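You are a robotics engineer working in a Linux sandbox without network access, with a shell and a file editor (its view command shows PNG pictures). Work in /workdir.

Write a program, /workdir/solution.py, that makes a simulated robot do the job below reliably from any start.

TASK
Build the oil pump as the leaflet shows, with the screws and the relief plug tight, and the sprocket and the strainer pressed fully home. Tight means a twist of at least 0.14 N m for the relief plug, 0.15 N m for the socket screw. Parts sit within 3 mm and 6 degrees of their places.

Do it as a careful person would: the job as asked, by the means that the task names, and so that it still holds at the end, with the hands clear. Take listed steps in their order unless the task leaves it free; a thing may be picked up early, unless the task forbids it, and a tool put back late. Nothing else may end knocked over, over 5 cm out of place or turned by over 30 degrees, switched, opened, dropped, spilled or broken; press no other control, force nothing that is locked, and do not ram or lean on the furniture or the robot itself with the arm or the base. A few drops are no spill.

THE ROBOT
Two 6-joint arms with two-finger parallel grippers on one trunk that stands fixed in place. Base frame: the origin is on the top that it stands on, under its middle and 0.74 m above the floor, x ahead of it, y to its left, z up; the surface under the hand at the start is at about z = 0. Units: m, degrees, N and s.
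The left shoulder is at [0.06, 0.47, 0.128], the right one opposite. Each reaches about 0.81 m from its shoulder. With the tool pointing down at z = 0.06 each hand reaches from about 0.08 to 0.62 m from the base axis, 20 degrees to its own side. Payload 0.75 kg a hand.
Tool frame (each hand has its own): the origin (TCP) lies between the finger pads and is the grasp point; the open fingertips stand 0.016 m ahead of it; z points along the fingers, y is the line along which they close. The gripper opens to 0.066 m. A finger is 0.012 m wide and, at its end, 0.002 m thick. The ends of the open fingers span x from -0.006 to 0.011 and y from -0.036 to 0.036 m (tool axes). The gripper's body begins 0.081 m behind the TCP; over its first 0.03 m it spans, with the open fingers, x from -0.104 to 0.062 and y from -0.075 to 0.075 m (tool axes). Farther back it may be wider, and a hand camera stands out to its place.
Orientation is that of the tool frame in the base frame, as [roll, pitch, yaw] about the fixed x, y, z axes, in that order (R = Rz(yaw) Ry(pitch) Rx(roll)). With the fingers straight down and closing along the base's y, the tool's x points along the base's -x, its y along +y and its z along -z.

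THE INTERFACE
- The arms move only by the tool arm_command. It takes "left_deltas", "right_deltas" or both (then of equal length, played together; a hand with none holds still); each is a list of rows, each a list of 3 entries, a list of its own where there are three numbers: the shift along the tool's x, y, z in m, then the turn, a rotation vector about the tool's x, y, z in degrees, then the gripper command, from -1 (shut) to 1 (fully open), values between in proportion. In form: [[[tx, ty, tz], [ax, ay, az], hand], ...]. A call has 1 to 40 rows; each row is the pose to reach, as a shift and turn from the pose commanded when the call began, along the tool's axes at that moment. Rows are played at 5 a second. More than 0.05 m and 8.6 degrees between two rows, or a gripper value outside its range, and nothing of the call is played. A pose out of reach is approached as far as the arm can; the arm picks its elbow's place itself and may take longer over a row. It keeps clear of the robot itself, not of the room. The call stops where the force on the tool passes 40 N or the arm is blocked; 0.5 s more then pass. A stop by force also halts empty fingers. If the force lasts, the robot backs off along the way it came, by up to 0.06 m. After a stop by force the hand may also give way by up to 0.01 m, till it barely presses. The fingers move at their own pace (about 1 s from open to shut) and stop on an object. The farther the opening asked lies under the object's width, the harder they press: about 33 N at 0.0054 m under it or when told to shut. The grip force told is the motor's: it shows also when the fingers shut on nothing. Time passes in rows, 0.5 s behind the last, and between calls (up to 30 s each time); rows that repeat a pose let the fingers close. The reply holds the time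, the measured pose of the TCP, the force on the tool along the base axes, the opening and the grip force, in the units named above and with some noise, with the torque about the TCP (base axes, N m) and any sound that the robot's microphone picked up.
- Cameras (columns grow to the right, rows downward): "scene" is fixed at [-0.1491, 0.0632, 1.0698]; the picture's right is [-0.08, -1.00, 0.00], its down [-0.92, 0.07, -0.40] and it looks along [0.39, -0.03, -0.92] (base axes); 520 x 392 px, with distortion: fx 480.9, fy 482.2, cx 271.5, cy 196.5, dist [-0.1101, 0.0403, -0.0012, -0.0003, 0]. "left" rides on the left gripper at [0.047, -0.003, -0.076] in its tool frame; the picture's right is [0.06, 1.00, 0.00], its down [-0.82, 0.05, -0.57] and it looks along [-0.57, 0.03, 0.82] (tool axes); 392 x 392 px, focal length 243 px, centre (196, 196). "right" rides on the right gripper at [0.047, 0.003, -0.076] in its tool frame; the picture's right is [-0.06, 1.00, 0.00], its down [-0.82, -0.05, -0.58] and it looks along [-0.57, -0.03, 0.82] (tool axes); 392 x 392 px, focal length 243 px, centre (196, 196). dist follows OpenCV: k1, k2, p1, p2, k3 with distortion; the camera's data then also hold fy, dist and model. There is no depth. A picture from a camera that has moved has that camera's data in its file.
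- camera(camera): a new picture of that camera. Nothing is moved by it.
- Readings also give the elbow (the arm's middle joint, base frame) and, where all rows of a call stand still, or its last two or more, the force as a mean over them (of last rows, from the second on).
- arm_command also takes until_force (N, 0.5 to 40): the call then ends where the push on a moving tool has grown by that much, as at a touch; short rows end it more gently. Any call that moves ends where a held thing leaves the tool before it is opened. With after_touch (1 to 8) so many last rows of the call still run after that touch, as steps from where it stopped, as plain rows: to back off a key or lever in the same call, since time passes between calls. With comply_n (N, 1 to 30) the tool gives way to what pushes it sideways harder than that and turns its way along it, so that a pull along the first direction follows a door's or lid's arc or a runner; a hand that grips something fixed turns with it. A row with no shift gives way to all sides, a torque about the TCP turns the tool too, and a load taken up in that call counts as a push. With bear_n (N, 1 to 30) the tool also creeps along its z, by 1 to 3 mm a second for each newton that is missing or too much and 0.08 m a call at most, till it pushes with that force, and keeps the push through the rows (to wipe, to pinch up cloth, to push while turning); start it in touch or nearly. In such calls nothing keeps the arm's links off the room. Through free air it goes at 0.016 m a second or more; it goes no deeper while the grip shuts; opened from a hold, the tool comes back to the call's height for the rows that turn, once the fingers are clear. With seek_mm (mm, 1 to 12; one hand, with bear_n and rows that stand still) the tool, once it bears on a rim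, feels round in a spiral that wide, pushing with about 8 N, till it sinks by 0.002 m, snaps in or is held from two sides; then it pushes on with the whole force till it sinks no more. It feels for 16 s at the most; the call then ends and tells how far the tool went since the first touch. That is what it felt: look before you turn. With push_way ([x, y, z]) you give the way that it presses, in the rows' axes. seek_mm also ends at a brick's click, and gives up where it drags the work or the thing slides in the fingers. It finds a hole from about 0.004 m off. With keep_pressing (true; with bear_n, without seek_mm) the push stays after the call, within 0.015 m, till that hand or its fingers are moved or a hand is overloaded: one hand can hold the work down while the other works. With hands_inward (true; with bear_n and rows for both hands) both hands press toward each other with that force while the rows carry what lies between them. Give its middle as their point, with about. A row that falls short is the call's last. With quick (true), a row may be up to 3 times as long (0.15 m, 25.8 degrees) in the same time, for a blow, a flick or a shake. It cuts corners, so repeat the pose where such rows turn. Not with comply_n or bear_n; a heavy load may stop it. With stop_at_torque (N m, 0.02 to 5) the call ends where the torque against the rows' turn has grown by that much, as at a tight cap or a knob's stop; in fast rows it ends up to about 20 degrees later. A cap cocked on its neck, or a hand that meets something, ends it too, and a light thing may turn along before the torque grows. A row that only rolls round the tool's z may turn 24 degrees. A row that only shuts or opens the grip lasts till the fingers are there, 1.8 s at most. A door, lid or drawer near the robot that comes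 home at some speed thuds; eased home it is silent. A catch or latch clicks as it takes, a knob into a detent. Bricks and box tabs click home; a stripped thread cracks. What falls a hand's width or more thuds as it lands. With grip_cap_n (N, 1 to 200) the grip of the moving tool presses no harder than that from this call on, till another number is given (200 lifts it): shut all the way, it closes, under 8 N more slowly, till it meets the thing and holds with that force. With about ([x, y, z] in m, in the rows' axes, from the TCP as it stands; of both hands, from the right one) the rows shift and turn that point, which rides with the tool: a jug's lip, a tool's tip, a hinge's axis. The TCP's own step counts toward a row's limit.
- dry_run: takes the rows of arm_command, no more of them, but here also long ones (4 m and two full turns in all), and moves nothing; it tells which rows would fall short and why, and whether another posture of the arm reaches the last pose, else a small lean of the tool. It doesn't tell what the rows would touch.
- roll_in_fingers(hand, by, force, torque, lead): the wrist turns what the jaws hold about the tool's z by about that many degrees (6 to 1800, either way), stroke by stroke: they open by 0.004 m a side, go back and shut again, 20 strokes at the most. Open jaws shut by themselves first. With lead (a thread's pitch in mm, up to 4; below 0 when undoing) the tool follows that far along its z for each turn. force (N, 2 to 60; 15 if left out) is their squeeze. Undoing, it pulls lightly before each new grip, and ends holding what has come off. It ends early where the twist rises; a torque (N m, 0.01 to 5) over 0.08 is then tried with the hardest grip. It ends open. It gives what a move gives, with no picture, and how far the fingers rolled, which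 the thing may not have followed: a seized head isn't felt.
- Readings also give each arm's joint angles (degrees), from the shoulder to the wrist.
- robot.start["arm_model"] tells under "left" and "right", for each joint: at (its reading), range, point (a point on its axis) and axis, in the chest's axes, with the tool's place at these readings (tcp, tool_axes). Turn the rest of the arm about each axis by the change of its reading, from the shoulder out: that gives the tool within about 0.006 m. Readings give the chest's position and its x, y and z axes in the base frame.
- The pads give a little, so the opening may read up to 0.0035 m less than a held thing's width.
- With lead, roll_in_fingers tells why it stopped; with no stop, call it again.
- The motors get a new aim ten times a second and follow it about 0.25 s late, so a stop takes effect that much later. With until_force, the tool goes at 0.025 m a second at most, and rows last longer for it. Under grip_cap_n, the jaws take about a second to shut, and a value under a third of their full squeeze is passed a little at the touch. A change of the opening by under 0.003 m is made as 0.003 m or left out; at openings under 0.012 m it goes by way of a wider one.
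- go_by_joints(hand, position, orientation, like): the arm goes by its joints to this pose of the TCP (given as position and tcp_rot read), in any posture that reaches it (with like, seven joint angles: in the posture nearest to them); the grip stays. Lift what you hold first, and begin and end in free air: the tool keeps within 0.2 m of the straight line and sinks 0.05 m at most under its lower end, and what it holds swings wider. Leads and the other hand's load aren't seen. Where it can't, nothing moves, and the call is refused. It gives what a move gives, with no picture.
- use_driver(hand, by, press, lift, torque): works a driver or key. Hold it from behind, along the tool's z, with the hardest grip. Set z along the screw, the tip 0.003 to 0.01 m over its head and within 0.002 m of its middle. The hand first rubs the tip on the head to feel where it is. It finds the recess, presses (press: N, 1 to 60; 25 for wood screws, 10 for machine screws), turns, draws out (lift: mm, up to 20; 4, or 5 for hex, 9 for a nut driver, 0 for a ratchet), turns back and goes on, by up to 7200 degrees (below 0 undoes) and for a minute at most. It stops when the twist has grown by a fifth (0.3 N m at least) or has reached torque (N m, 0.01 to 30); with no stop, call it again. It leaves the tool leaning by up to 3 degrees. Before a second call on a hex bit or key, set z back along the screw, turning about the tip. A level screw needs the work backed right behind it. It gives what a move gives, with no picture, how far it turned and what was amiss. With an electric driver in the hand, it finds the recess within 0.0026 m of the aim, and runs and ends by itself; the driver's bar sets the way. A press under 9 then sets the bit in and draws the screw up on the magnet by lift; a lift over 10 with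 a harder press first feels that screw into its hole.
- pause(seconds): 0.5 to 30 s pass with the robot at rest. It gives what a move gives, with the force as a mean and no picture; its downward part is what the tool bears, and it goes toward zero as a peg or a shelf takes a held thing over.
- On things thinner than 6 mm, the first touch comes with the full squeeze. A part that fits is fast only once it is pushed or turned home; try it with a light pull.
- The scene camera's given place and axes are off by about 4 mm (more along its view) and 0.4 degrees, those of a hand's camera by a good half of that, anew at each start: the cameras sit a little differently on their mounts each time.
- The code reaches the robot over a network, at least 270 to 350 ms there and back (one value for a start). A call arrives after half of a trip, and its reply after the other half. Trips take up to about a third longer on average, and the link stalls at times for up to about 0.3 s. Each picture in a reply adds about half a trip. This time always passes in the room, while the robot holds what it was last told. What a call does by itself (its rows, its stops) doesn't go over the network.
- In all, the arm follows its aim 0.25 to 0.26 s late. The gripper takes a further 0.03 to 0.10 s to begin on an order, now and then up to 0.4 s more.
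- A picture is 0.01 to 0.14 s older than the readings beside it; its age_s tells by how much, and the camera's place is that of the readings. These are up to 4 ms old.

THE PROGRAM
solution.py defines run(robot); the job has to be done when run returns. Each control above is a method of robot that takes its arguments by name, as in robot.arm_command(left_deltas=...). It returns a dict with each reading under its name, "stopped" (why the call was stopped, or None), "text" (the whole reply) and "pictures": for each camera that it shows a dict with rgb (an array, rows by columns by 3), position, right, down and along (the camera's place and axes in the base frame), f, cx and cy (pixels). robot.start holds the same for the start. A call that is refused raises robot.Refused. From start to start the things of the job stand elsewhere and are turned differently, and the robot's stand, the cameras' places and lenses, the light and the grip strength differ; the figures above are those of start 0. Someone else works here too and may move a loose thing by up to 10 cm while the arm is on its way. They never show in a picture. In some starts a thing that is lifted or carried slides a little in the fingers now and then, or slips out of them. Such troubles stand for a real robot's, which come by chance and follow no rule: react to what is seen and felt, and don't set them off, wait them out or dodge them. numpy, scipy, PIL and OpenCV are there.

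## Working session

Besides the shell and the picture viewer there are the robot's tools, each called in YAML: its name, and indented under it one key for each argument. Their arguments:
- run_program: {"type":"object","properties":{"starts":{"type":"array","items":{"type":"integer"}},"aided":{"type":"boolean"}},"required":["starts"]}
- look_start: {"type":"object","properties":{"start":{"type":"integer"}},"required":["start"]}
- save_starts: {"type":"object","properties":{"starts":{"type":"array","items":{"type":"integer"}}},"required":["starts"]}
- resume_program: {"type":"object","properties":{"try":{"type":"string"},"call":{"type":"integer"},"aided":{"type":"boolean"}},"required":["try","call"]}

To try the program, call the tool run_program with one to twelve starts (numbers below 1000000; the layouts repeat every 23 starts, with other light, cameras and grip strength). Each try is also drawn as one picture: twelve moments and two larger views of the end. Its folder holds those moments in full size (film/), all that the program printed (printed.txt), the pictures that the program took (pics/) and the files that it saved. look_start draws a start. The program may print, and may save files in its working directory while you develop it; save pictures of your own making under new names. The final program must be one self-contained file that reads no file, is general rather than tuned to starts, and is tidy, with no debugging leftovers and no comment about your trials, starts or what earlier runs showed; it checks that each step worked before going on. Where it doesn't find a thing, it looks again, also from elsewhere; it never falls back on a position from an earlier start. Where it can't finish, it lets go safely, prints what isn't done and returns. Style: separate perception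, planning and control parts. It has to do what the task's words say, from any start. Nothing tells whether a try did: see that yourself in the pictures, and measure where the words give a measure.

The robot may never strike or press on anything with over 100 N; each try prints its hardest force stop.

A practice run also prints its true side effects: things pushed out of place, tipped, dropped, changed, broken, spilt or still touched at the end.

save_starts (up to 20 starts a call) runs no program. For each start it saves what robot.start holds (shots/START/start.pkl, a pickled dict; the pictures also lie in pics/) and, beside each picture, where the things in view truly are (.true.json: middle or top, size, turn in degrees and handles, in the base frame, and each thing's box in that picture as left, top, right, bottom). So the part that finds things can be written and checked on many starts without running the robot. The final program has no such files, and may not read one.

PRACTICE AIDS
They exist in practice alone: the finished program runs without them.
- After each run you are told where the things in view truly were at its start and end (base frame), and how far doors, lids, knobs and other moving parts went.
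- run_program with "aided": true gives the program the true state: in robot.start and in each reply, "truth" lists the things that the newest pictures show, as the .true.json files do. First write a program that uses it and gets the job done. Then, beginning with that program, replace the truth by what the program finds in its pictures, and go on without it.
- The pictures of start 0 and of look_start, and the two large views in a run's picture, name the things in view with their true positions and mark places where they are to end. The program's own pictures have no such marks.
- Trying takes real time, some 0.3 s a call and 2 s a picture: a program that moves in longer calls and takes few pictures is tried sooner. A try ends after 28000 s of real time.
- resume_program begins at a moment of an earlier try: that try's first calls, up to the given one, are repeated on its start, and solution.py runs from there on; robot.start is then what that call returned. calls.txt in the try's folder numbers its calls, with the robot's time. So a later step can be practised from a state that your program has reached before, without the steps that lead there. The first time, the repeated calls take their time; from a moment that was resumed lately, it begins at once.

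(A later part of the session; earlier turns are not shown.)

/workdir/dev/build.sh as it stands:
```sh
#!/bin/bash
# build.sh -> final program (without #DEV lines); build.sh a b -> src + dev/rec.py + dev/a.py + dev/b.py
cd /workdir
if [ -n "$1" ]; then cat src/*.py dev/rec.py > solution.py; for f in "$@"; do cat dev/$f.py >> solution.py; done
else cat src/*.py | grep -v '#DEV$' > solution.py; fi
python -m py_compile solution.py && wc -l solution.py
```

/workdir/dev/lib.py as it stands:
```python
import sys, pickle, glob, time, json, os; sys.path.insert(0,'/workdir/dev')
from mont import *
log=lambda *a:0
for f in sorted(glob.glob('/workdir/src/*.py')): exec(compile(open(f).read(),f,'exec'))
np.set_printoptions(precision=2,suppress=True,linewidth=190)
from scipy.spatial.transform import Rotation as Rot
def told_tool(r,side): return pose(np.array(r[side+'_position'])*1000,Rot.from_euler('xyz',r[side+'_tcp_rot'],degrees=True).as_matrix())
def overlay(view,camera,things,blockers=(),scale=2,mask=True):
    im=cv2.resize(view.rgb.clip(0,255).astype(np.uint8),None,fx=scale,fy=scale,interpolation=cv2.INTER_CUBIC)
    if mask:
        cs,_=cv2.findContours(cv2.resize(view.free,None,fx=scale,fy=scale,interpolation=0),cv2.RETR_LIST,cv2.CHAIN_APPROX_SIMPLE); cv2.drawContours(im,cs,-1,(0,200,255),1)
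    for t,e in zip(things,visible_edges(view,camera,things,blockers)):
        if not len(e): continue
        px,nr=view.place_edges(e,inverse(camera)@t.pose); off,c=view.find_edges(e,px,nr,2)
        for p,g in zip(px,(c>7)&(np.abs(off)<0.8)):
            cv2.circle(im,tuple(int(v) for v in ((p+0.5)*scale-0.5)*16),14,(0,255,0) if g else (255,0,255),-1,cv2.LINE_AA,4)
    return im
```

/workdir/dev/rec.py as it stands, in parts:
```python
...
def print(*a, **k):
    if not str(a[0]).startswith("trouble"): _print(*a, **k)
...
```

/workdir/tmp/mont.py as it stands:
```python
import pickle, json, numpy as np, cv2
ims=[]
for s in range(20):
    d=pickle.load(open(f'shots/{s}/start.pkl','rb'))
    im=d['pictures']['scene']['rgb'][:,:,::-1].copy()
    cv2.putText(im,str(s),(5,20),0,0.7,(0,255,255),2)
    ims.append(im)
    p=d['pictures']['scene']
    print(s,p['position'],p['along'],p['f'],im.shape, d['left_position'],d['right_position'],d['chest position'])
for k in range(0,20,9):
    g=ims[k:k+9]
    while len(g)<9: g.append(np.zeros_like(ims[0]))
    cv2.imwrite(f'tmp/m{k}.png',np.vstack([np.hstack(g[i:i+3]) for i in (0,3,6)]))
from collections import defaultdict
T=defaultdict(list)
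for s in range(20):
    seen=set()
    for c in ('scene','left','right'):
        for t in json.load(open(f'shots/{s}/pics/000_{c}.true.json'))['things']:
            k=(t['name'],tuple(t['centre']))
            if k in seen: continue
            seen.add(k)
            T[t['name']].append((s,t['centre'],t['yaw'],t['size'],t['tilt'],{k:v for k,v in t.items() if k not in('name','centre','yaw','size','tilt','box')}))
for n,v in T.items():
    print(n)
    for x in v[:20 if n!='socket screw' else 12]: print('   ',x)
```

View /workdir/tmp/a.png

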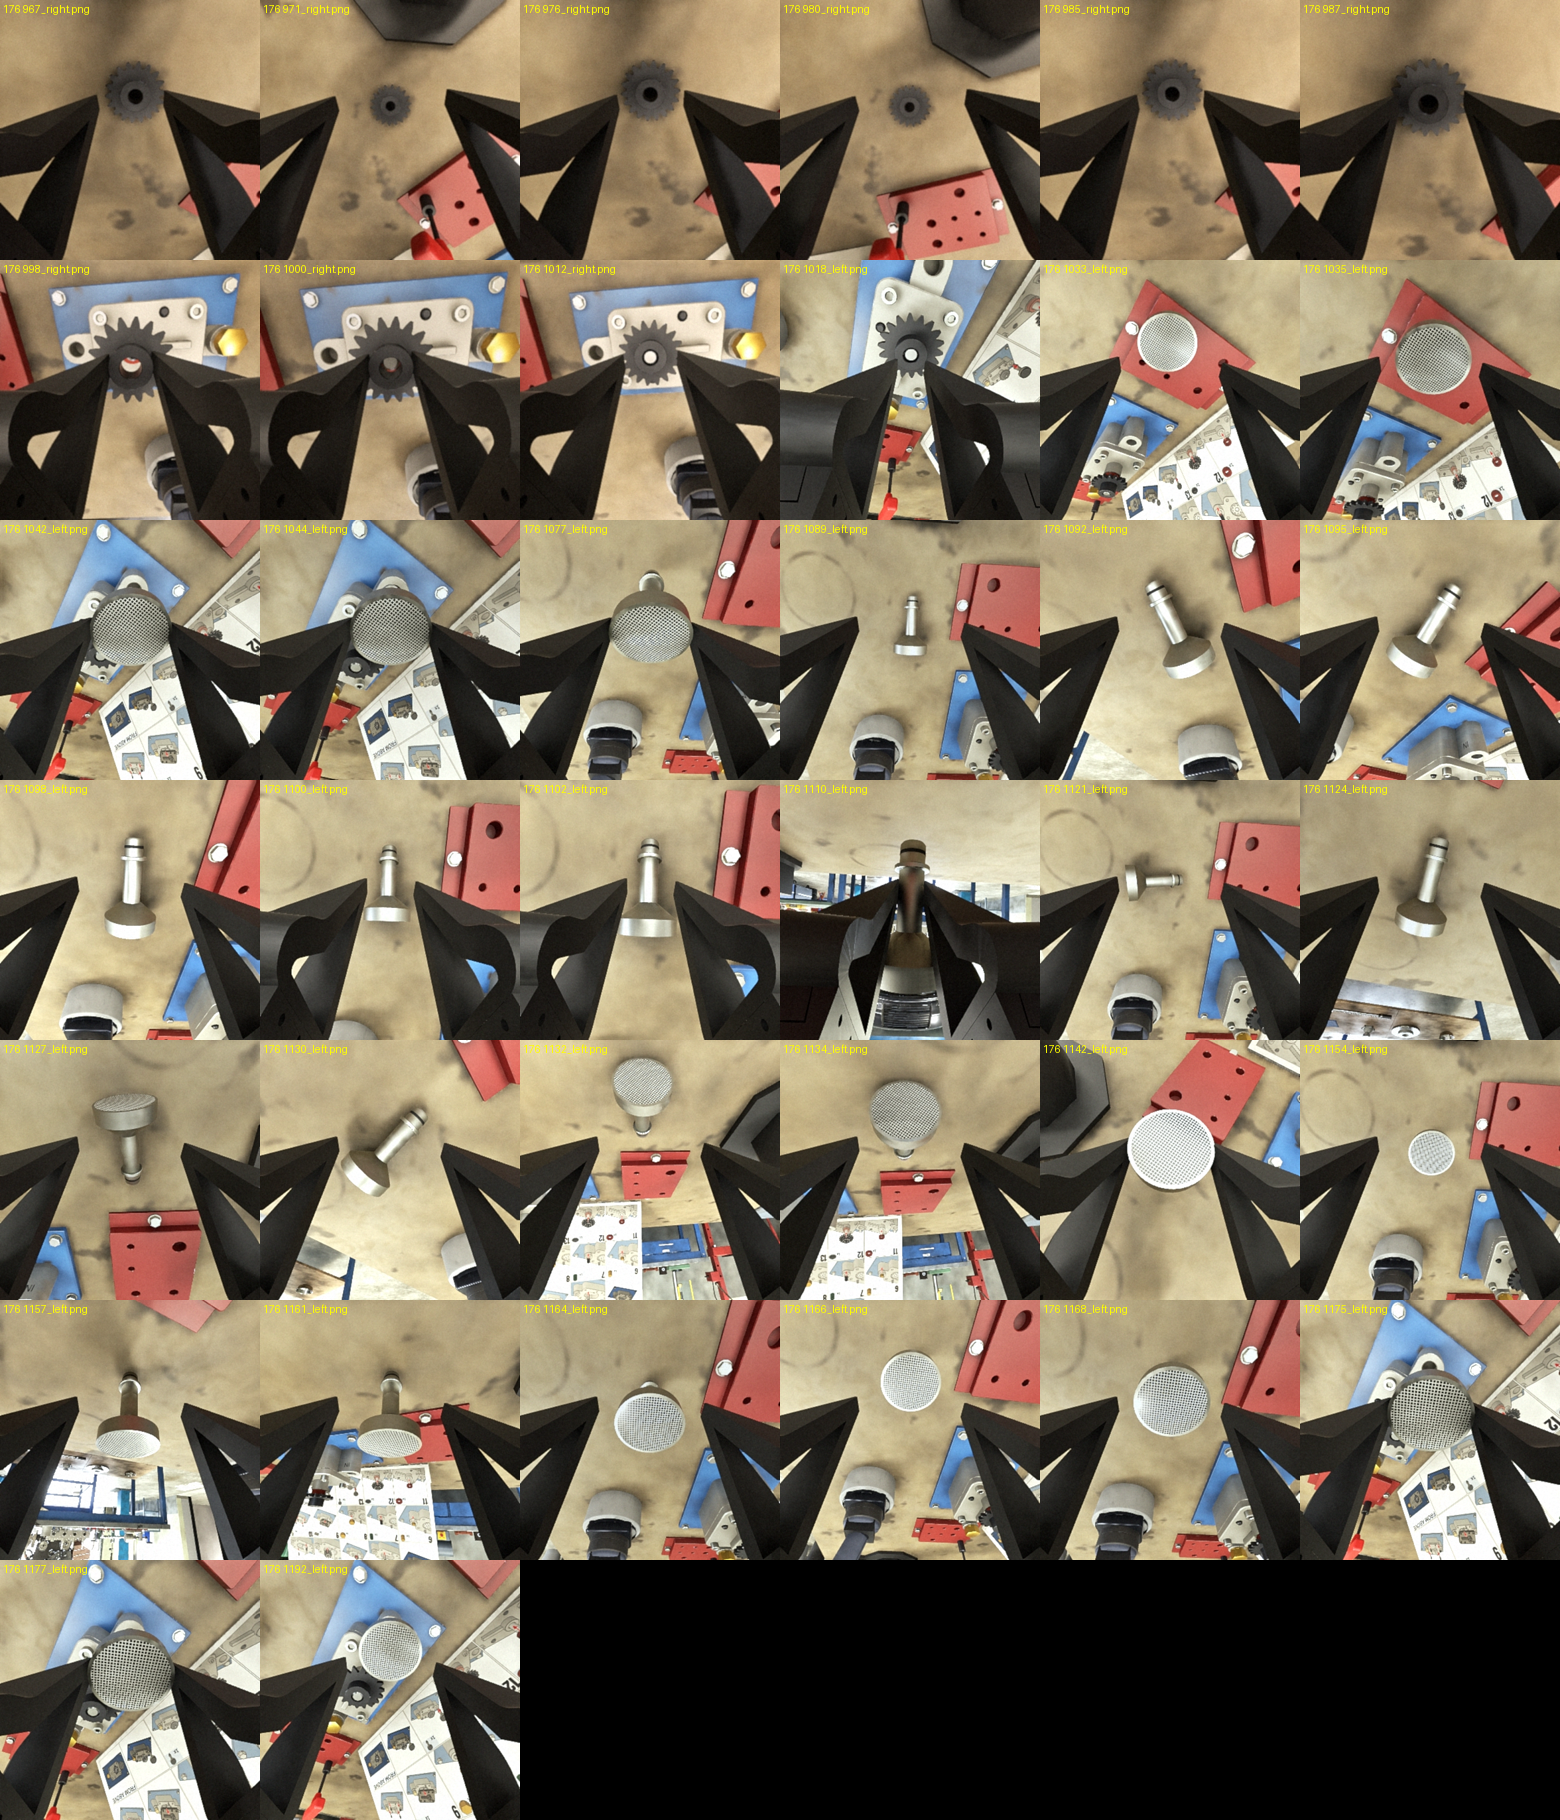

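```bash
cd /workdir; cat dev/e1.py | head -30; dev/build.sh e1
```

```text
def experiment(robot): final_run(robot); log('END')
2793 solution.py
```

run_program:
  starts: [172,176,195,218,241,264,199,189,192,222]
  aided: true

```text
start 172: the program ran to its end; ended at 2269 s after 1238 calls; force stops 0; side effects: none; picture: runs/071_start172/film.png
truly, at the start (base frame, m): idler pin middle [0.25, 0.245, 0.023], turned -90.0 degrees; drive gear middle [0.25, 0.299, 0.05], turned -90.0 degrees; idler gear middle [0.081, 0.341, 0.012], turned -53.0 degrees; relief piston middle [0.225, -0.154, 0.015], turned -90.0 degrees; relief spring middle [0.225, -0.19, 0.015], turned -90.0 degrees; pump cover middle [0.367, 0.373, 0.014], turned -126.0 degrees; shaft seal middle [0.103, -0.206, 0.005], turned -120.0 degrees; relief plug middle [0.175, -0.228, 0.019], turned -90.0 degrees; chain sprocket middle [0.245, -0.343, 0.009], turned -104.0 degrees; oil strainer middle [0.16, 0.3, 0.044], turned -90.0 degrees; socket screw middle [0.157, -0.19, 0.018], turned -90.0 degrees; socket screw middle [0.157, -0.154, 0.018], turned -90.0 degrees; socket screw middle [0.191, -0.19, 0.018], turned -90.0 degrees; socket screw middle [0.191, -0.154, 0.018], turned -90.0 degrees; hex key middle [0.257, -0.228, 0.07], turned -90.0 degrees; leaflet middle [0.46, 0.018, 0.133], turned -106.0 degrees
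truly, at the end (base frame, m): drive gear middle [0.205, 0.061, 0.06], turned -120.0 degrees; pump cover middle [0.205, 0.045, 0.066], turned -90.0 degrees; relief plug middle [0.205, -0.033, 0.068], turned 137.0 degrees; chain sprocket middle [0.205, 0.061, 0.098], turned -100.0 degrees; oil strainer middle [0.205, 0.123, 0.078], turned -91.0 degrees; socket screw middle [0.176, 0.09, 0.056], turned 70.0 degrees; socket screw middle [0.234, 0.09, 0.056], turned 24.0 degrees; socket screw middle [0.234, 0.0, 0.056], turned -58.0 degrees; socket screw middle [0.176, 0.0, 0.056], turned 179.0 degrees; hex key middle [0.257, -0.228, 0.07], turned -90.0 degrees
The relief plug is tightened with 0.34 N m.
The screw 1 is tightened with 0.28 N m.
The screw 2 is tightened with 0.26 N m.
The screw 3 is tightened with 0.31 N m.
The screw 4 is tightened with 0.30 N m.
The oil pump is built.

start 176: the program ran to its end; ended at 2050 s after 1046 calls; force stops 0; side effects: none; picture: runs/071_start176/film.png
truly, at the start (base frame, m): idler pin middle [0.25, 0.245, 0.023], turned -90.0 degrees; drive gear middle [0.25, 0.3, 0.05], turned -90.0 degrees; idler gear middle [0.051, 0.302, 0.012], turned -69.0 degrees; relief piston middle [0.225, -0.154, 0.015], turned -90.0 degrees; relief spring middle [0.225, -0.19, 0.015], turned -90.0 degrees; pump cover middle [0.283, 0.411, 0.014], turned -88.0 degrees; shaft seal middle [0.106, -0.321, 0.005], turned -76.0 degrees; relief plug middle [0.175, -0.228, 0.019], turned -90.0 degrees; chain sprocket middle [0.21, -0.361, 0.009], turned -95.0 degrees; oil strainer middle [0.16, 0.3, 0.044], turned -90.0 degrees; hex key middle [0.257, -0.228, 0.07], turned -90.0 degrees
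truly, at the end (base frame, m): drive gear middle [0.205, 0.061, 0.06], turned -121.0 degrees; pump cover middle [0.205, 0.045, 0.066], turned -90.0 degrees; relief plug middle [0.205, -0.033, 0.068], turned 137.0 degrees; chain sprocket middle [0.205, 0.061, 0.098], turned 50.0 degrees; oil strainer middle [0.205, 0.123, 0.078], turned -90.0 degrees; socket screw middle [0.176, 0.09, 0.056], turned 51.0 degrees; socket screw middle [0.234, 0.0, 0.056], turned -36.0 degrees; hex key middle [0.257, -0.228, 0.07], turned -90.0 degrees; leaflet middle [0.405, 0.043, 0.133], turned -92.0 degrees
The relief plug is tightened with 0.37 N m.
The screw 1 is tightened with 0.26 N m.
The screw 2 is tightened with 0.26 N m.
The screw 3 is tightened with 0.26 N m.
The screw 4 is tightened with 0.26 N m.
The oil pump is built.

start 195: the program ran to its end; ended at 1980 s after 1031 calls; force stops 0; side effects: none; picture: runs/071_start195/film.png
truly, at the start (base frame, m): idler pin middle [0.25, 0.245, 0.023], turned -90.0 degrees; idler gear middle [0.081, 0.341, 0.012], turned -53.0 degrees; relief piston middle [0.225, -0.154, 0.015], turned -90.0 degrees; relief spring middle [0.225, -0.19, 0.015], turned -90.0 degrees; pump cover middle [0.367, 0.373, 0.014], turned -126.0 degrees; shaft seal middle [0.103, -0.206, 0.005], turned -120.0 degrees; relief plug middle [0.175, -0.228, 0.019], turned -90.0 degrees; chain sprocket middle [0.245, -0.343, 0.009], turned -104.0 degrees; oil strainer middle [0.16, 0.3, 0.044], turned -90.0 degrees; socket screw middle [0.157, -0.19, 0.018], turned -90.0 degrees; socket screw middle [0.157, -0.154, 0.018], turned -90.0 degrees; socket screw middle [0.191, -0.19, 0.018], turned -90.0 degrees; socket screw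 middle [0.191, -0.154, 0.018], turned -90.0 degrees; hex key middle [0.257, -0.228, 0.07], turned -90.0 degrees; leaflet middle [0.46, 0.018, 0.133], turned -106.0 degrees
truly, at the end (base frame, m): drive gear middle [0.205, 0.061, 0.06], turned -121.0 degrees; pump cover middle [0.205, 0.045, 0.066], turned -90.0 degrees; dowel middle [0.174, 0.061, 0.053], turned 1.0 degrees; relief plug middle [0.205, -0.033, 0.068], turned 179.0 degrees; chain sprocket middle [0.205, 0.061, 0.098], turned -100.0 degrees; oil strainer middle [0.205, 0.123, 0.078], turned -105.0 degrees; socket screw middle [0.176, 0.09, 0.056], turned 98.0 degrees; socket screw middle [0.234, 0.0, 0.056], turned -39.0 degrees; socket screw middle [0.176, 0.0, 0.056], turned -139.0 degrees; hex key middle [0.257, -0.228, 0.07], turned -90.0 degrees
The relief plug is tightened with 0.25 N m.
The screw 1 is tightened with 0.25 N m.
The screw 2 is tightened with 0.27 N m.
The screw 3 is tightened with 0.26 N m.
The screw 4 is tightened with 0.28 N m.
The oil pump is built.

start 218: the program ran to its end; ended at 2120 s after 1142 calls; force stops 0; side effects: none; picture: runs/071_start218/film.png
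truly, at the start (base frame, m): idler pin middle [0.25, 0.245, 0.023], turned -90.0 degrees; drive gear middle [0.25, 0.299, 0.05], turned -90.0 degrees; idler gear middle [0.081, 0.341, 0.012], turned -53.0 degrees; relief piston middle [0.225, -0.154, 0.015], turned -90.0 degrees; relief spring middle [0.225, -0.19, 0.015], turned -90.0 degrees; pump cover middle [0.367, 0.373, 0.014], turned -126.0 degrees; shaft seal middle [0.103, -0.206, 0.005], turned -120.0 degrees; relief plug middle [0.175, -0.228, 0.019], turned -90.0 degrees; chain sprocket middle [0.245, -0.343, 0.009], turned -104.0 degrees; oil strainer middle [0.16, 0.3, 0.044], turned -90.0 degrees; socket screw middle [0.157, -0.19, 0.018], turned -90.0 degrees; socket screw middle [0.157, -0.154, 0.018], turned -90.0 degrees; socket screw middle [0.191, -0.19, 0.018], turned -90.0 degrees; socket screw middle [0.191, -0.154, 0.018], turned -90.0 degrees; leaflet middle [0.46, 0.018, 0.133], turned -106.0 degrees; hex key middle [0.257, -0.228, 0.07], turned -90.0 degrees
truly, at the end (base frame, m): pump cover middle [0.205, 0.045, 0.066], turned -90.0 degrees; dowel middle [0.174, 0.061, 0.053], turned 2.0 degrees; relief plug middle [0.205, -0.033, 0.068], turned -165.0 degrees; chain sprocket middle [0.205, 0.061, 0.098], turned 110.0 degrees; oil strainer middle [0.205, 0.123, 0.078], turned -106.0 degrees; socket screw middle [0.176, 0.09, 0.056], turned 97.0 degrees; socket screw middle [0.234, 0.0, 0.056], turned -20.0 degrees; socket screw middle [0.176, 0.0, 0.056], turned -155.0 degrees; hex key middle [0.257, -0.228, 0.07], turned -90.0 degrees; leaflet middle [0.46, 0.018, 0.133], turned -106.0 degrees
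The relief plug is tightened with 0.42 N m.
The screw 1 is tightened with 0.31 N m.
The screw 2 is tightened with 0.29 N m.
The screw 3 is tightened with 0.29 N m.
The screw 4 is tightened with 0.30 N m.
The oil pump is built.

start 241: the program ran to its end; ended at 2139 s after 1086 calls; force stops 0; side effects: none; picture: runs/071_start241/film.png
truly, at the start (base frame, m): idler pin middle [0.25, 0.245, 0.023], turned -90.0 degrees; drive gear middle [0.25, 0.299, 0.05], turned -90.0 degrees; idler gear middle [0.081, 0.341, 0.012], turned -53.0 degrees; relief piston middle [0.225, -0.154, 0.015], turned -90.0 degrees; pump cover middle [0.367, 0.373, 0.014], turned -126.0 degrees; shaft seal middle [0.103, -0.206, 0.005], turned -120.0 degrees; relief plug middle [0.175, -0.228, 0.019], turned -90.0 degrees; chain sprocket middle [0.245, -0.343, 0.009], turned -104.0 degrees; oil strainer middle [0.16, 0.3, 0.044], turned -90.0 degrees; hex key middle [0.257, -0.228, 0.07], turned -90.0 degrees
truly, at the end (base frame, m): drive gear middle [0.205, 0.061, 0.06], turned -119.0 degrees; pump cover middle [0.205, 0.045, 0.066], turned -90.0 degrees; relief plug middle [0.205, -0.033, 0.068], turned -180.0 degrees; chain sprocket middle [0.205, 0.061, 0.098], turned 110.0 degrees; oil strainer middle [0.205, 0.123, 0.078], turned -91.0 degrees; socket screw middle [0.176, 0.09, 0.056], turned 99.0 degrees; socket screw middle [0.234, 0.0, 0.056], turned -85.0 degrees; hex key middle [0.257, -0.228, 0.07], turned -90.0 degrees
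The relief plug is tightened with 0.30 N m.
The screw 1 is tightened with 0.23 N m.
The screw 2 is tightened with 0.26 N m.
The screw 3 is tightened with 0.25 N m.
The screw 4 is tightened with 0.30 N m.
The oil pump is built.

start 264: the program ran to its end; ended at 1994 s after 1054 calls; force stops 0; side effects: none; picture: runs/071_start264/film.png
truly, at the start (base frame, m): idler pin middle [0.25, 0.245, 0.023], turned -90.0 degrees; drive gear middle [0.25, 0.299, 0.05], turned -90.0 degrees; idler gear middle [0.081, 0.341, 0.012], turned -53.0 degrees; relief piston middle [0.225, -0.154, 0.015], turned -90.0 degrees; relief spring middle [0.225, -0.19, 0.015], turned -90.0 degrees; pump cover middle [0.367, 0.373, 0.014], turned -126.0 degrees; shaft seal middle [0.103, -0.206, 0.005], turned -120.0 degrees; relief plug middle [0.175, -0.228, 0.019], turned -90.0 degrees; chain sprocket middle [0.245, -0.343, 0.009], turned -104.0 degrees; oil strainer middle [0.16, 0.3, 0.044], turned -90.0 degrees; socket screw middle [0.157, -0.19, 0.018], turned -90.0 degrees; socket screw middle [0.157, -0.154, 0.018], turned -90.0 degrees; socket screw middle [0.191, -0.19, 0.018], turned -90.0 degrees; socket screw middle [0.191, -0.154, 0.018], turned -90.0 degrees; hex key middle [0.257, -0.228, 0.07], turned -90.0 degrees; leaflet middle [0.46, 0.018, 0.133], turned -106.0 degrees
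truly, at the end (base frame, m): drive gear middle [0.205, 0.061, 0.06], turned -121.0 degrees; pump cover middle [0.205, 0.045, 0.066], turned -90.0 degrees; relief plug middle [0.205, -0.033, 0.068], turned -165.0 degrees; chain sprocket middle [0.205, 0.061, 0.098], turned -100.0 degrees; oil strainer middle [0.205, 0.123, 0.078], turned -106.0 degrees; socket screw middle [0.176, 0.09, 0.056], turned 109.0 degrees; socket screw middle [0.234, 0.0, 0.056], turned -54.0 degrees; socket screw middle [0.176, 0.0, 0.056], turned -141.0 degrees; hex key middle [0.257, -0.228, 0.07], turned -90.0 degrees; leaflet middle [0.46, 0.018, 0.133], turned -106.0 degrees
The relief plug is tightened with 0.32 N m.
The screw 1 is tightened with 0.28 N m.
The screw 2 is tightened with 0.25 N m.
The screw 3 is tightened with 0.28 N m.
The screw 4 is tightened with 0.29 N m.
The oil pump is built.

start 199: the program ran to its end; ended at 1803 s after 916 calls; force stops 0; side effects: none; picture: runs/071_start199/film.png
truly, at the start (base frame, m): idler pin middle [0.25, 0.245, 0.023], turned -90.0 degrees; drive gear middle [0.25, 0.299, 0.05], turned -90.0 degrees; idler gear middle [0.051, 0.302, 0.012], turned -69.0 degrees; relief piston middle [0.225, -0.154, 0.015], turned -90.0 degrees; relief spring middle [0.225, -0.19, 0.015], turned -90.0 degrees; pump cover middle [0.283, 0.41, 0.014], turned -88.0 degrees; shaft seal middle [0.106, -0.321, 0.005], turned -76.0 degrees; relief plug middle [0.175, -0.228, 0.019], turned -90.0 degrees; chain sprocket middle [0.21, -0.361, 0.009], turned -95.0 degrees; oil strainer middle [0.16, 0.3, 0.044], turned -90.0 degrees; socket screw middle [0.157, -0.19, 0.018], turned -90.0 degrees; socket screw middle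 [0.157, -0.154, 0.018], turned -90.0 degrees; socket screw middle [0.191, -0.19, 0.018], turned -90.0 degrees; socket screw middle [0.191, -0.154, 0.018], turned -90.0 degrees; hex key middle [0.257, -0.228, 0.07], turned -90.0 degrees
truly, at the end (base frame, m): drive gear middle [0.205, 0.061, 0.06], turned -118.0 degrees; pump cover middle [0.205, 0.045, 0.066], turned -90.0 degrees; relief plug middle [0.205, -0.033, 0.068], turned -158.0 degrees; chain sprocket middle [0.205, 0.061, 0.098], turned 110.0 degrees; oil strainer middle [0.205, 0.123, 0.078], turned -91.0 degrees; socket screw middle [0.176, 0.09, 0.056], turned 104.0 degrees; socket screw middle [0.234, 0.0, 0.056], turned -27.0 degrees; socket screw middle [0.176, 0.0, 0.056], turned -139.0 degrees; hex key middle [0.257, -0.228, 0.07], turned -90.0 degrees; leaflet middle [0.405, 0.043, 0.133], turned -92.0 degrees
The relief plug is tightened with 0.26 N m.
The screw 1 is tightened with 0.27 N m.
The screw 2 is tightened with 0.23 N m.
The screw 3 is tightened with 0.27 N m.
The screw 4 is tightened with 0.26 N m.
The oil pump is built.

start 189: the program ran to its end; ended at 2090 s after 1016 calls; force stops 0; side effects: none; picture: runs/071_start189/film.png
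truly, at the start (base frame, m): idler pin middle [0.25, 0.245, 0.023], turned -90.0 degrees; drive gear middle [0.25, 0.299, 0.05], turned -90.0 degrees; idler gear middle [0.06, 0.337, 0.012], turned -66.0 degrees; relief piston middle [0.225, -0.154, 0.015], turned -90.0 degrees; relief spring middle [0.225, -0.19, 0.015], turned -90.0 degrees; pump cover middle [0.333, 0.437, 0.014], turned -97.0 degrees; shaft seal middle [0.008, -0.17, 0.005], turned -128.0 degrees; relief plug middle [0.175, -0.228, 0.019], turned -90.0 degrees; chain sprocket middle [0.251, -0.352, 0.009], turned -124.0 degrees; oil strainer middle [0.16, 0.3, 0.044], turned -90.0 degrees; socket screw middle [0.157, -0.19, 0.018], turned -90.0 degrees; socket screw middle [0.157, -0.154, 0.018], turned -90.0 degrees; socket screw middle [0.191, -0.19, 0.018], turned -90.0 degrees; socket screw middle [0.191, -0.154, 0.018], turned -90.0 degrees; hex key middle [0.257, -0.228, 0.07], turned -90.0 degrees; leaflet middle [0.437, 0.118, 0.133], turned -82.0 degrees
truly, at the end (base frame, m): pump cover middle [0.205, 0.045, 0.066], turned -90.0 degrees; dowel middle [0.174, 0.061, 0.053], turned -9.0 degrees; relief plug middle [0.205, -0.033, 0.068], turned 136.0 degrees; chain sprocket middle [0.205, 0.061, 0.098], turned 90.0 degrees; oil strainer middle [0.205, 0.123, 0.078], turned -90.0 degrees; socket screw middle [0.176, 0.09, 0.056], turned 58.0 degrees; socket screw middle [0.234, 0.0, 0.056], turned -37.0 degrees; socket screw middle [0.176, 0.0, 0.056], turned -127.0 degrees; hex key middle [0.257, -0.228, 0.07], turned -90.0 degrees; leaflet middle [0.437, 0.118, 0.133], turned -82.0 degrees
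The relief plug is tightened with 0.35 N m.
The screw 1 is tightened with 0.25 N m.
The screw 2 is tightened with 0.30 N m.
The screw 3 is tightened with 0.26 N m.
The screw 4 is tightened with 0.28 N m.
The oil pump is built.

start 192: the program ran to its end; ended at 1852 s after 925 calls; force stops 0; side effects: none; picture: runs/071_start192/film.png
truly, at the start (base frame, m): idler pin middle [0.25, 0.245, 0.023], turned -90.0 degrees; drive gear middle [0.25, 0.299, 0.05], turned -90.0 degrees; idler gear middle [0.013, 0.303, 0.012], turned -94.0 degrees; pump cover middle [0.257, 0.43, 0.014], turned -87.0 degrees; shaft seal middle [0.016, -0.243, 0.005], turned -68.0 degrees; relief plug middle [0.175, -0.228, 0.019], turned -90.0 degrees; chain sprocket middle [0.069, -0.326, 0.009], turned -73.0 degrees; oil strainer middle [0.16, 0.3, 0.044], turned -90.0 degrees; hex key middle [0.257, -0.228, 0.07], turned -90.0 degrees; leaflet middle [0.416, 0.068, 0.133], turned -83.0 degrees
truly, at the end (base frame, m): drive gear middle [0.205, 0.061, 0.06], turned -119.0 degrees; pump cover middle [0.205, 0.045, 0.066], turned -90.0 degrees; relief plug middle [0.205, -0.033, 0.068], turned 179.0 degrees; chain sprocket middle [0.205, 0.061, 0.098], turned 159.0 degrees; oil strainer middle [0.205, 0.123, 0.078], turned -91.0 degrees; socket screw middle [0.176, 0.09, 0.056], turned 57.0 degrees; socket screw middle [0.234, 0.0, 0.056], turned -22.0 degrees; hex key middle [0.257, -0.228, 0.07], turned -90.0 degrees; leaflet middle [0.416, 0.068, 0.133], turned -83.0 degrees
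The relief plug is tightened with 0.38 N m.
The screw 1 is tightened with 0.26 N m.
The screw 2 is tightened with 0.28 N m.
The screw 3 is tightened with 0.31 N m.
The screw 4 is tightened with 0.29 N m.
The oil pump is built.

start 222: the program ran to its end; ended at 2152 s after 1117 calls; force stops 0; side effects: none; picture: runs/071_start222/film.png
truly, at the start (base frame, m): idler pin middle [0.25, 0.245, 0.023], turned -90.0 degrees; drive gear middle [0.25, 0.299, 0.05], turned -90.0 degrees; idler gear middle [0.051, 0.302, 0.012], turned -69.0 degrees; pump cover middle [0.283, 0.41, 0.014], turned -88.0 degrees; shaft seal middle [0.106, -0.321, 0.005], turned -76.0 degrees; relief plug middle [0.175, -0.228, 0.019], turned -90.0 degrees; chain sprocket middle [0.21, -0.361, 0.009], turned -95.0 degrees; oil strainer middle [0.16, 0.3, 0.044], turned -90.0 degrees; socket screw middle [0.157, -0.19, 0.018], turned -90.0 degrees; hex key middle [0.257, -0.228, 0.07], turned -90.0 degrees
truly, at the end (base frame, m): drive gear middle [0.205, 0.061, 0.06], turned -120.0 degrees; pump cover middle [0.205, 0.045, 0.066], turned -90.0 degrees; dowel middle [0.174, 0.061, 0.053], turned 0.0 degrees; relief plug middle [0.205, -0.033, 0.068], turned -178.0 degrees; chain sprocket middle [0.205, 0.061, 0.098], turned -100.0 degrees; oil strainer middle [0.205, 0.123, 0.078], turned -106.0 degrees; socket screw middle [0.176, 0.09, 0.056], turned 54.0 degrees; socket screw middle [0.234, 0.0, 0.056], turned -35.0 degrees; socket screw middle [0.176, 0.0, 0.056], turned 177.0 degrees; hex key middle [0.257, -0.228, 0.07], turned -90.0 degrees; leaflet middle [0.405, 0.043, 0.133], turned -92.0 degrees
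The relief plug is tightened with 0.25 N m.
The screw 1 is tightened with 0.25 N m.
The screw 2 is tightened with 0.24 N m.
The screw 3 is tightened with 0.28 N m.
The screw 4 is tightened with 0.27 N m.
The oil pump is built.
```

```bash
cd /workdir; cp tmp/solution_068.py solution.py; python dev/ok.py 071 | cut -c1-200; ls runs/071_start172; for d in runs/071_start*; do echo $d; grep -h -i "TROUBLE" $d/log.txt | cut -c1-160; done
```

```text
071_start172  | heard ['snap', 'snap']
071_start176  | heard ['snap', 'snap']
071_start189 dowel:[0. 0. 0.] t3 | heard ['snap', 'snap']
071_start192  | heard ['snap', 'snap']
071_start195 dowel:[ 0. -1.  0.] t3 | heard ['snap', 'snap']
071_start199  | heard ['snap', 'snap']
071_start218  | heard ['snap', 'snap']
071_start222  | heard ['snap', 'snap']
071_start241  | heard ['snap', 'snap']
071_start264  | heard ['snap', 'snap']
calls.txt
cp_01.pkl
cp_02.pkl
cp_03.pkl
cp_04.pkl
cp_05.pkl
cp_06.pkl
cp_07.pkl
cp_08.pkl
cp_09.pkl
cp_10.pkl
cp_11.pkl
cp_12.pkl
cp_13.pkl
cp_14.pkl
cp_15.pkl
cp_16.pkl
cp_17.pkl
cp_18.pkl
cp_19.pkl
cp_20.pkl
cp_21.pkl
cp_22.pkl
cp_23.pkl
cp_24.pkl
film
film.png
log.pkl
log.txt
lu.pkl
pics
printed.txt
rec.pkl
solution.py
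runs/071_start172
1047   1886 TROUBLE the fingers don't get hold of the screw 4 ['tighten', 'run', 'take_head']
runs/071_start176
runs/071_start189
runs/071_start192
runs/071_start195
runs/071_start199
runs/071_start218
runs/071_start222
runs/071_start241
runs/071_start264
```

```bash
cd /workdir; grep -n "def dev_scan" -A6 dev/rec.py; grep -h -i "scan" runs/071_start176/log.txt | cut -c1-220; echo; grep -v "dry\|route\|line_up" runs/071_start172/log.txt | awk '/idler gear/{f=1} f{print; n++} n>34{exit}' | cut -c1-200
```

```text
41:def dev_scan(p, found, sought):
42-    if sought or (found and found[0][0] > 0.45): log('  scan', p.name, [round(s, 2) for s, _ in found], found[0][1][:2, 3] if found else '', truth_of(p, found[0][1]) if found else '')
43-HUNTS = []
44-def dev_hunt(hand, part, search, rough, score, T):
45-    log('  HUNT', part.name, 'rough', rough[0], 'score', score, 'filled', search.filled(search.patch, T), 'at', apply(T, part.middle), 'tilt', tilt_of(T), truth_of(part, T))
46-    tr = [t for t in DEV['rec'].log[-1][2].get('truth', []) if t['name'] == true_name(part.name)]
47-    HUNTS.append(dict(name=part.name, pics=[(l[2]['pictures'][hand.side], l[3], l[4], l[5]) for l in LOG[-len(search.plain_views):]], things=[(t.name, t.pose) for t in search.things], rough=rough[1], T=T, truth=tr, shift=DEV.get('shift', np.eye(4))))
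  93    177   scan idler gear [0.99, 0.19, 0.15] [ 58.91 297.87] true-believed [ 1.61 -0.79 -0.2 ] yaw -69.0 (11.1) tilt 0 z [0.0, 0.024]
 360    716   scan cover [0.78, 0.55, 0.55] [292.44 407.25] true-believed [ 0.11 -1.29  0.39] yaw -88.0 (1.8) tilt 0 z [0.0, 0.027]
 910   1792   scan shaft seal [0.74, 0.04, 0.04] [ 175.96 -300.5 ] true-believed [-0.65  1.54  0.53] yaw -71.0 (0.0) tilt 0 z [0.0, 0.009]
 915   1800   scan shaft seal [1.0, 1.0, 1.0] [ 174.58 -301.37] true-believed [0.73 2.41 0.52] yaw -71.0 (0.0) tilt 0 z [0.0, 0.009]
 915   1800   scan sprocket [0.86, 0.2, 0.16] [ 218.35 -368.75] true-believed [0.93 2.77 0.06] yaw -95.0 (5.4) tilt 0 z [0.0, 0.018]
 924   1810   scan shaft seal [1.0, 1.0, 0.47] [ 175.21 -301.21] true-believed [0.1  2.24 0.55] yaw -71.0 (0.0) tilt 0 z [0.0, 0.009]
 980   1923   scan sprocket [0.61, 0.17, 0.16] [ 218.64 -367.7 ] true-believed [0.64 1.72 0.08] yaw -95.0 (-13.9) tilt 0 z [0.0, 0.018]

 193    239 idler gear left cost 14.17 tool [180.   -33.    76.61] turn None tilt 0
 195    245   look#24 (0.97, 102) [ 0.33  0.86  0.04  0.03 -0.02  0.09] 
 195    245   scan idler gear [1.0, 0.14, 0.1] [ 86.22 337.92] true-believed [ 1.06 -1.27 -0.2 ] yaw -53.0 (-13.4) tilt 0 z [0.0, 0.024]
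 197    248   look#25 (0.98, 190) [-0.13  0.15  0.27 -0.01  0.   -0.05] 
 197    248       idler gear 0.98 152 [-0.14  0.38 -0.04  0.   -0.   -0.06] z -0.08 true-believed [ 1.19 -1.65 -0.16] yaw -53.0 (-13.5) tilt 0 z [0.0, 0.024]
 205    262   gripped idler gear 36.5 moved [-0.    0.4  -0.    0.04 -0.01 -0.09]
 210    274   look#26 (0.83, 72) [-0.23  0.5  -0.22 -0.04  0.03  0.13] true-believed [ 1.79 -2.46  0.08] yaw -97.0 (-59.5) tilt 0 z [0.026, 0.05]
 215    284   DOWN [ 0.4  -0.55 -0.18 -0.47  0.12  0.32] F [-1.4  0.4  5.5] open 36.5
 218    289 idler gear left cost 0.0 tool [180.   -0.   90.2] turn 299.68 tilt 0.0
 220    293   look#27 (0.86, 294) [-0.68  0.41  1.7   0.27  0.17  0.02] 
 220    293   scan idler gear [1.0, 0.19, 0.18] [ 61.05 237.4 ] true-believed [ 1.91 -0.67 -0.25] yaw -97.0 (-17.3) tilt 0 z [0.0, 0.024]
 222    297   look#28 (0.92, 281) [-0.22  0.12 -0.41 -0.05 -0.14 -0.01] 
 222    297       idler gear 0.99 154 [-0.15 -0.22  0.08 -0.    0.   -0.1 ] z 0.11 true-believed [ 2.05 -0.45 -0.33] yaw -97.0 (-57.4) tilt 0 z [0.0, 0.024]
 225    303   gripped idler gear 36.8 moved [ 0.01 -0.    0.11 -0.    0.02  0.  ]
 230    314   look#29 (0.78, 678) [ 0.31 -0.33  0.25 -0.12  0.   -0.15] true-believed [0.16 0.11 1.12] yaw -100.0 (-60.2) tilt 1 z [0.077, 0.101]
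 230    314   grasp#30 0.67 92 [-0.13  0.3  -0.28  0.35 -0.27 -0.12]
 232    318   look#31 (0.76, 625) [ 0.28  0.3  -0.68  0.01  0.    0.1 ] true-believed [ 0.04 -0.01 -0.1 ] yaw -100.0 (-60.0) tilt 1 z [0.053, 0.078]
 232    318   grasp#32 0.74 101 [ 0.11  0.1  -0.01 -0.09  0.16 -0.08]
 240    332   dipped 51.5 [ 0.06  0.38 -3.48  0.58  0.45  0.17] F [-0.1  1.1 -0.6] open 36.8
 241    334   lowered 36.5 [ 0.86 -0.92 -1.03  0.08 -0.02  0.17] F [ 1.  -2.2 -2.3] open 36.8
 245    339   look#33 (0.81, 771) [-0.3   0.02  0.5   0.09  0.04  0.08] 
 245    339   measured idler gear [(0.91, 1.4), (0.93, 1.9), (0.93, 2.3), (0.92, 2.8), (0.07, 12.1), (0.07, 22.1), (0.07, 27.1)] true-believed [-0.14 -0.41 -1.34] yaw -99.0 (-59.4) tilt 0 z [0.028, 0.
 245    339 CHECKPOINT 6 fit the idler gear call 245
 245    339 dowel 1 left cost 0.52 tool [180.     0.02  89.87] turn 90.0 tilt 0.0
 247    343   look#34 (0.78, 679) [ 0.4  -0.02 -0.43 -0.02 -0.01 -0.12] 
 249    346   look#35 (0.8, 343) [ 0.11 -0.2   0.12 -0.03 -0.    0.02] 
 252    352   gripped dowel 1 6.4 moved [ 0.01 -0.22  0.01  0.05  0.01  0.29]
 257    362   look#36 (0.9, 395) [-0.35  0.1  -0.01  0.05 -0.15  0.03] true-believed [ 0.41  0.42 -0.19] yaw 0.0 (89.9) tilt 1 z [0.075, 0.099]
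 257    362   grasp#37 1.0 8 [-0.67 -0.02 -0.03  0.04 -0.48 -0.  ]
 259    365   look#38 (0.82, 267) [ 0.07 -0.05  0.01  0.05  0.    0.02] true-believed [-0.22  0.47 -0.24] yaw 0.0 (89.8) tilt 0 z [0.053, 0.077]
 259    365   grasp#39 0.78 7 [-0.46 -0.11 -0.02  0.17 -0.3  -0.  ]
 264    375   dipped 51.5 [-0.    0.12 -3.57  0.55 -0.26 -0.48] F [-1.3  0.9  0.1] open 6.4
 265    377   lowered 41.3 [ 0.15 -0.6   4.66 -0.03 -0.01  0.11] F [ 0.  -3.3  7. ] open 6.4
 266    378   pressed 4 41.3 [ 0.32 -0.48  4.61 -0.33 -0.16  0.13] F [ 0.   1.  12.8] open 6.4
 267    380   pressed 8 41.3 [ 0.35 -0.39  4.21 -0.32 -0.21  0.12] F [ 0.7 -0.6 15.5] open 6.4
```

```bash
cd /workdir; python - <<'E'
import glob,re,collections,numpy as np
S=collections.defaultdict(list); F=collections.defaultdict(list); R=collections.defaultdict(list)
for f in sorted(glob.glob('runs/0[67]*/log.txt')):
    for l in open(f):
        m=re.search(r'scan (.+?) \[([^\]]*)\] \[[^\]]*\]( true-believed \[([^\]]*)\])?',l)
        if m and m[2]:
            s=[float(x) for x in m[2].split(',')]; e=np.linalg.norm([float(x) for x in m[4].split()]) if m[4] else 999
            (S if e<8 else F)[m[1]].append(s[0])
        m=re.search(r'\d\s{5,}(idler gear|cover|shaft seal|sprocket) ([\d.]+) \d+ \[',l)
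        if m: R[m[1]].append(float(m[2]))
for k in S: print(k,len(S[k]),'true low',sorted(S[k])[:8],'| false high',sorted(F[k])[-6:],'| refine low',sorted(R[k])[:8])
E
grep -h "TROUBLE" runs/06[26]_start*/log.txt runs/071*/log.txt runs/051*/log.txt | sed 's/.*TROUBLE //; s/stopped in row.*\[/force [/' | sort | uniq -c | sort -rn | cut -c1-170; sed -n '/^ *10[34][0-9] /p' runs/071_start172/log.txt | cut -c1-150 | tail -22
```

```text
idler gear 77 true low [0.96, 0.97, 0.97, 0.97, 0.97, 0.98, 0.98, 0.98] | false high [0.26, 0.26, 0.29, 0.3, 0.33, 0.34] | refine low [0.89, 0.9, 0.9, 0.91, 0.92, 0.92, 0.92, 0.92]
cover 84 true low [0.67, 0.68, 0.7, 0.72, 0.73, 0.74, 0.75, 0.75] | false high [0.8] | refine low [0.57, 0.6, 0.64, 0.65, 0.65, 0.66, 0.66, 0.66]
shaft seal 63 true low [0.74, 0.96, 0.97, 0.97, 1.0, 1.0, 1.0, 1.0] | false high [0.21, 0.25, 0.26, 0.26, 0.29, 0.33] | refine low [0.83, 0.93, 0.93, 0.97, 0.97, 0.97, 0.97, 1.0]
sprocket 82 true low [0.35, 0.48, 0.49, 0.51, 0.53, 0.55, 0.56, 0.56] | false high [0.27, 0.27, 0.27, 0.32, 0.37, 0.45] | refine low [0.57, 0.58, 0.58, 0.59, 0.59, 0.6, 0.61, 0.62]
     13 the left arm was stopped: a pose is out of its reach ['back_off', 'follow', 'play']
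      6 the right arm finds no free way ['fit', 'insert', 'travel', 'route']
      6 the left arm was stopped: force ['fit', 'fetch', 'pick', 'close_on', 'rise', 'move', 'follow', 'play']
      4 the left arm was stopped: a pose is out of its reach ['hunt', 'go_to_see', 'travel', 'follow', 'play']
      2 the left arm was stopped: force ['fit', 'press_home', 'press_home', 'press_on', 'press', 'play']
      2 the left arm was stopped: force ['fit', 'insert', 'travel', 'follow', 'play']
      1 the sprocket can't be taken ['fit', 'fetch', 'plan']
      1 the shaft seal doesn't go in ['fit', 'insert', 'enter']
      1 the right arm was stopped: force ['fit', 'insert', 'travel', 'follow', 'play']
      1 the right arm was stopped: force ['fit', 'insert', 'lower', 'sink', 'move', 'follow', 'play']
      1 the right arm was stopped: force ['fit', 'fetch', 'pick', 'close_on', 'rise', 'move', 'follow', 'play']
      1 the relief plug can't be taken ['fit', 'fetch', 'plan']
      1 the relief piston stays 6.8 mm over its place ['fit', 'press_home']
      1 the left arm was stopped: force ['fit', 'fetch', 'put_down', 'travel', 'follow', 'play']
      1 the left arm was stopped: force ['fit', 'fetch', 'pick', 'line_up', 'follow', 'play']
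      1 the left arm was stopped: a pose is out of its reach ['fit', 'fetch', 'pick', 'travel', 'follow', 'play']
      1 the left arm was stopped: a pose is out of its reach ['fit', 'fetch', 'find', 'back_off', 'follow', 'play']
      1 the left arm was stopped: a pose is out of its reach ['clear_hands', 'back_off', 'follow', 'play']
      1 the fingers have missed the idler pin ['fit', 'fetch', 'pick', 'close_on']
      1 the fingers don't get round the relief piston ['fit', 'fetch', 'pick']
      1 the fingers don't get hold of the screw 4 ['tighten', 'run', 'take_head']
      1 the fingers don't get hold of the screw 2 ['tighten', 'run', 'take_head']
      1 the fingers don't get hold of the screw 1 ['tighten', 'run', 'take_head']
      1 the dowel 2 doesn't go in ['fit', 'insert', 'enter']
1031   1858   look#133 (0.63, 398) [-0.04 -0.07  0.02 -0.02 -0.01  0.  ] 
1037   1870     line_up 5 [-2.11 -0.29  0.    0.18  0.   -0.37]
1041   1875   look#134 (0.62, 390) [-0.01 -0.03  0.03 -0.01 -0.01 -0.01] 
1047   1886     line_up 5 [-2.8   0.18 -5.17  0.87  0.28 -0.44]
1047   1886 TROUBLE the fingers don't get hold of the screw 4 ['tighten', 'run', 'take_head']
1049   1891     stroke ...................................................................
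1049   1891     route 1 4.74
```

```bash
cd /workdir; sed -n '/^def dev_look/,/^def dev_scan/p' dev/rec.py | head -12; grep -n "def overlay" -A16 dev/lib.py; grep -l "scan sprocket \[0\.\(35\|48\|49\|51\)" runs/0[67]*/log.txt | while read f; do echo $f; grep -B1 "scan sprocket \[0\.\(35\|48\|49\|51\)" $f | cut -c1-150; done; grep -B1 "scan sprocket" runs/071_start176/log.txt | tail -2 | cut -c1-100
```

```text
def dev_look(hand, fit, before, things, loose):
    a = hand.arm; held = [(hand.held.name, a.tool() @ hand.grasp)] if hand.held else []
    log(f'  look#{len(LOG)}', None if fit is None else (round(fit.share(), 2), fit.count()), difference(a.tool(), before), truth_of(hand.held, held[0][1]) if held else '')
    for p in loose:
        if fit: log('     ', p.name, round(fit.share(p), 2), fit.matched[p.name], difference(fit.pose_of(p), p.pose), 'z', fit.pose_of(p)[2, 3], truth_of(p, fit.pose_of(p)))
    LOG.append(('look', a.side, DEV['rec'].log[-1][2], hand.eye.camera()[0], hand.eye.mount, a.opening, [(t.name, fit.pose_of(t) if fit else t.pose) for t in things], held))
def dev_grasp(hand, fit, thing):
    log(f'  grasp#{len(LOG)}', round(fit.share(), 2), fit.count(), difference(fit.pose_of(thing), thing.pose))
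    LOG.append(('grasp', hand.side, DEV['rec'].log[-1][2], hand.eye.mount, hand.eye.mount, hand.arm.opening, [], [(thing.name, fit.pose_of(thing))]))
def dev_scan(p, found, sought):
8:def overlay(view,camera,things,blockers=(),scale=2,mask=True):
9-    im=cv2.resize(view.rgb.clip(0,255).astype(np.uint8),None,fx=scale,fy=scale,interpolation=cv2.INTER_CUBIC)
10-    if mask:
11-        cs,_=cv2.findContours(cv2.resize(view.free,None,fx=scale,fy=scale,interpolation=0),cv2.RETR_LIST,cv2.CHAIN_APPROX_SIMPLE); cv2.drawContours(im,cs,-1,(0,200,255),1)
12-    for t,e in zip(things,visible_edges(view,camera,things,blockers)):
13-        if not len(e): continue
14-        px,nr=view.place_edges(e,inverse(camera)@t.pose); off,c=view.find_edges(e,px,nr,2)
15-        for p,g in zip(px,(c>7)&(np.abs(off)<0.8)):
16-            cv2.circle(im,tuple(int(v) for v in ((p+0.5)*scale-0.5)*16),14,(0,255,0) if g else (255,0,255),-1,cv2.LINE_AA,4)
17-    return im
runs/062_start107/log.txt
 747   1537   scan shaft seal [1.0, 1.0, 0.83] [ 107.09 -323.57] true-believed [-0.22  1.32  0.43] yaw -76.0 (0.4) tilt 0 z [0.0, 0.009]
 747   1537   scan sprocket [0.48, 0.12, 0.1] [ 210.64 -364.28] true-believed [-0.02  1.39  0.05] yaw -95.0 (5.2) tilt 0 z [0.0, 0.018]
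runs/064_start116/log.txt
1024   2263   look#186 None [0. 0. 0. 0. 0. 0.] 
1024   2263   scan sprocket [0.51, 0.18, 0.14] [ 251.47 -293.5 ] true-believed [0.55 0.61 0.42] yaw -56.0 (3.3) tilt 0 z [0.0, 0.018]
runs/066_start153/log.txt
1006   1934   look#139 None [0. 0. 0. 0. 0. 0.] 
1006   1934   scan sprocket [0.35, 0.16, 0.15] [ 212.61 -362.79] true-believed [0.47 0.83 0.2 ] yaw -95.0 (-13.3) tilt 0 z [0.0, 0.018]
runs/071_start222/log.txt
 892   1715   scan shaft seal [1.0, 1.0, 0.33] [ 106.15 -333.13] true-believed [0.35 2.71 1.07] yaw -76.0 (-0.3) tilt 0 z [0.0, 0.009]
 892   1715   scan sprocket [0.49, 0.15, 0.13] [ 210.51 -373.15] true-believed [0.21 3.31 0.63] yaw -95.0 (5.1) tilt 0 z [0.0, 0.018]
 980   1923   look#136 None [0. 0. 0. 0. 0. 0.] 
 980   1923   scan sprocket [0.61, 0.17, 0.16] [ 218.64 -367.7 ] true-believed [0.64 1.72 0.08] yaw 
```

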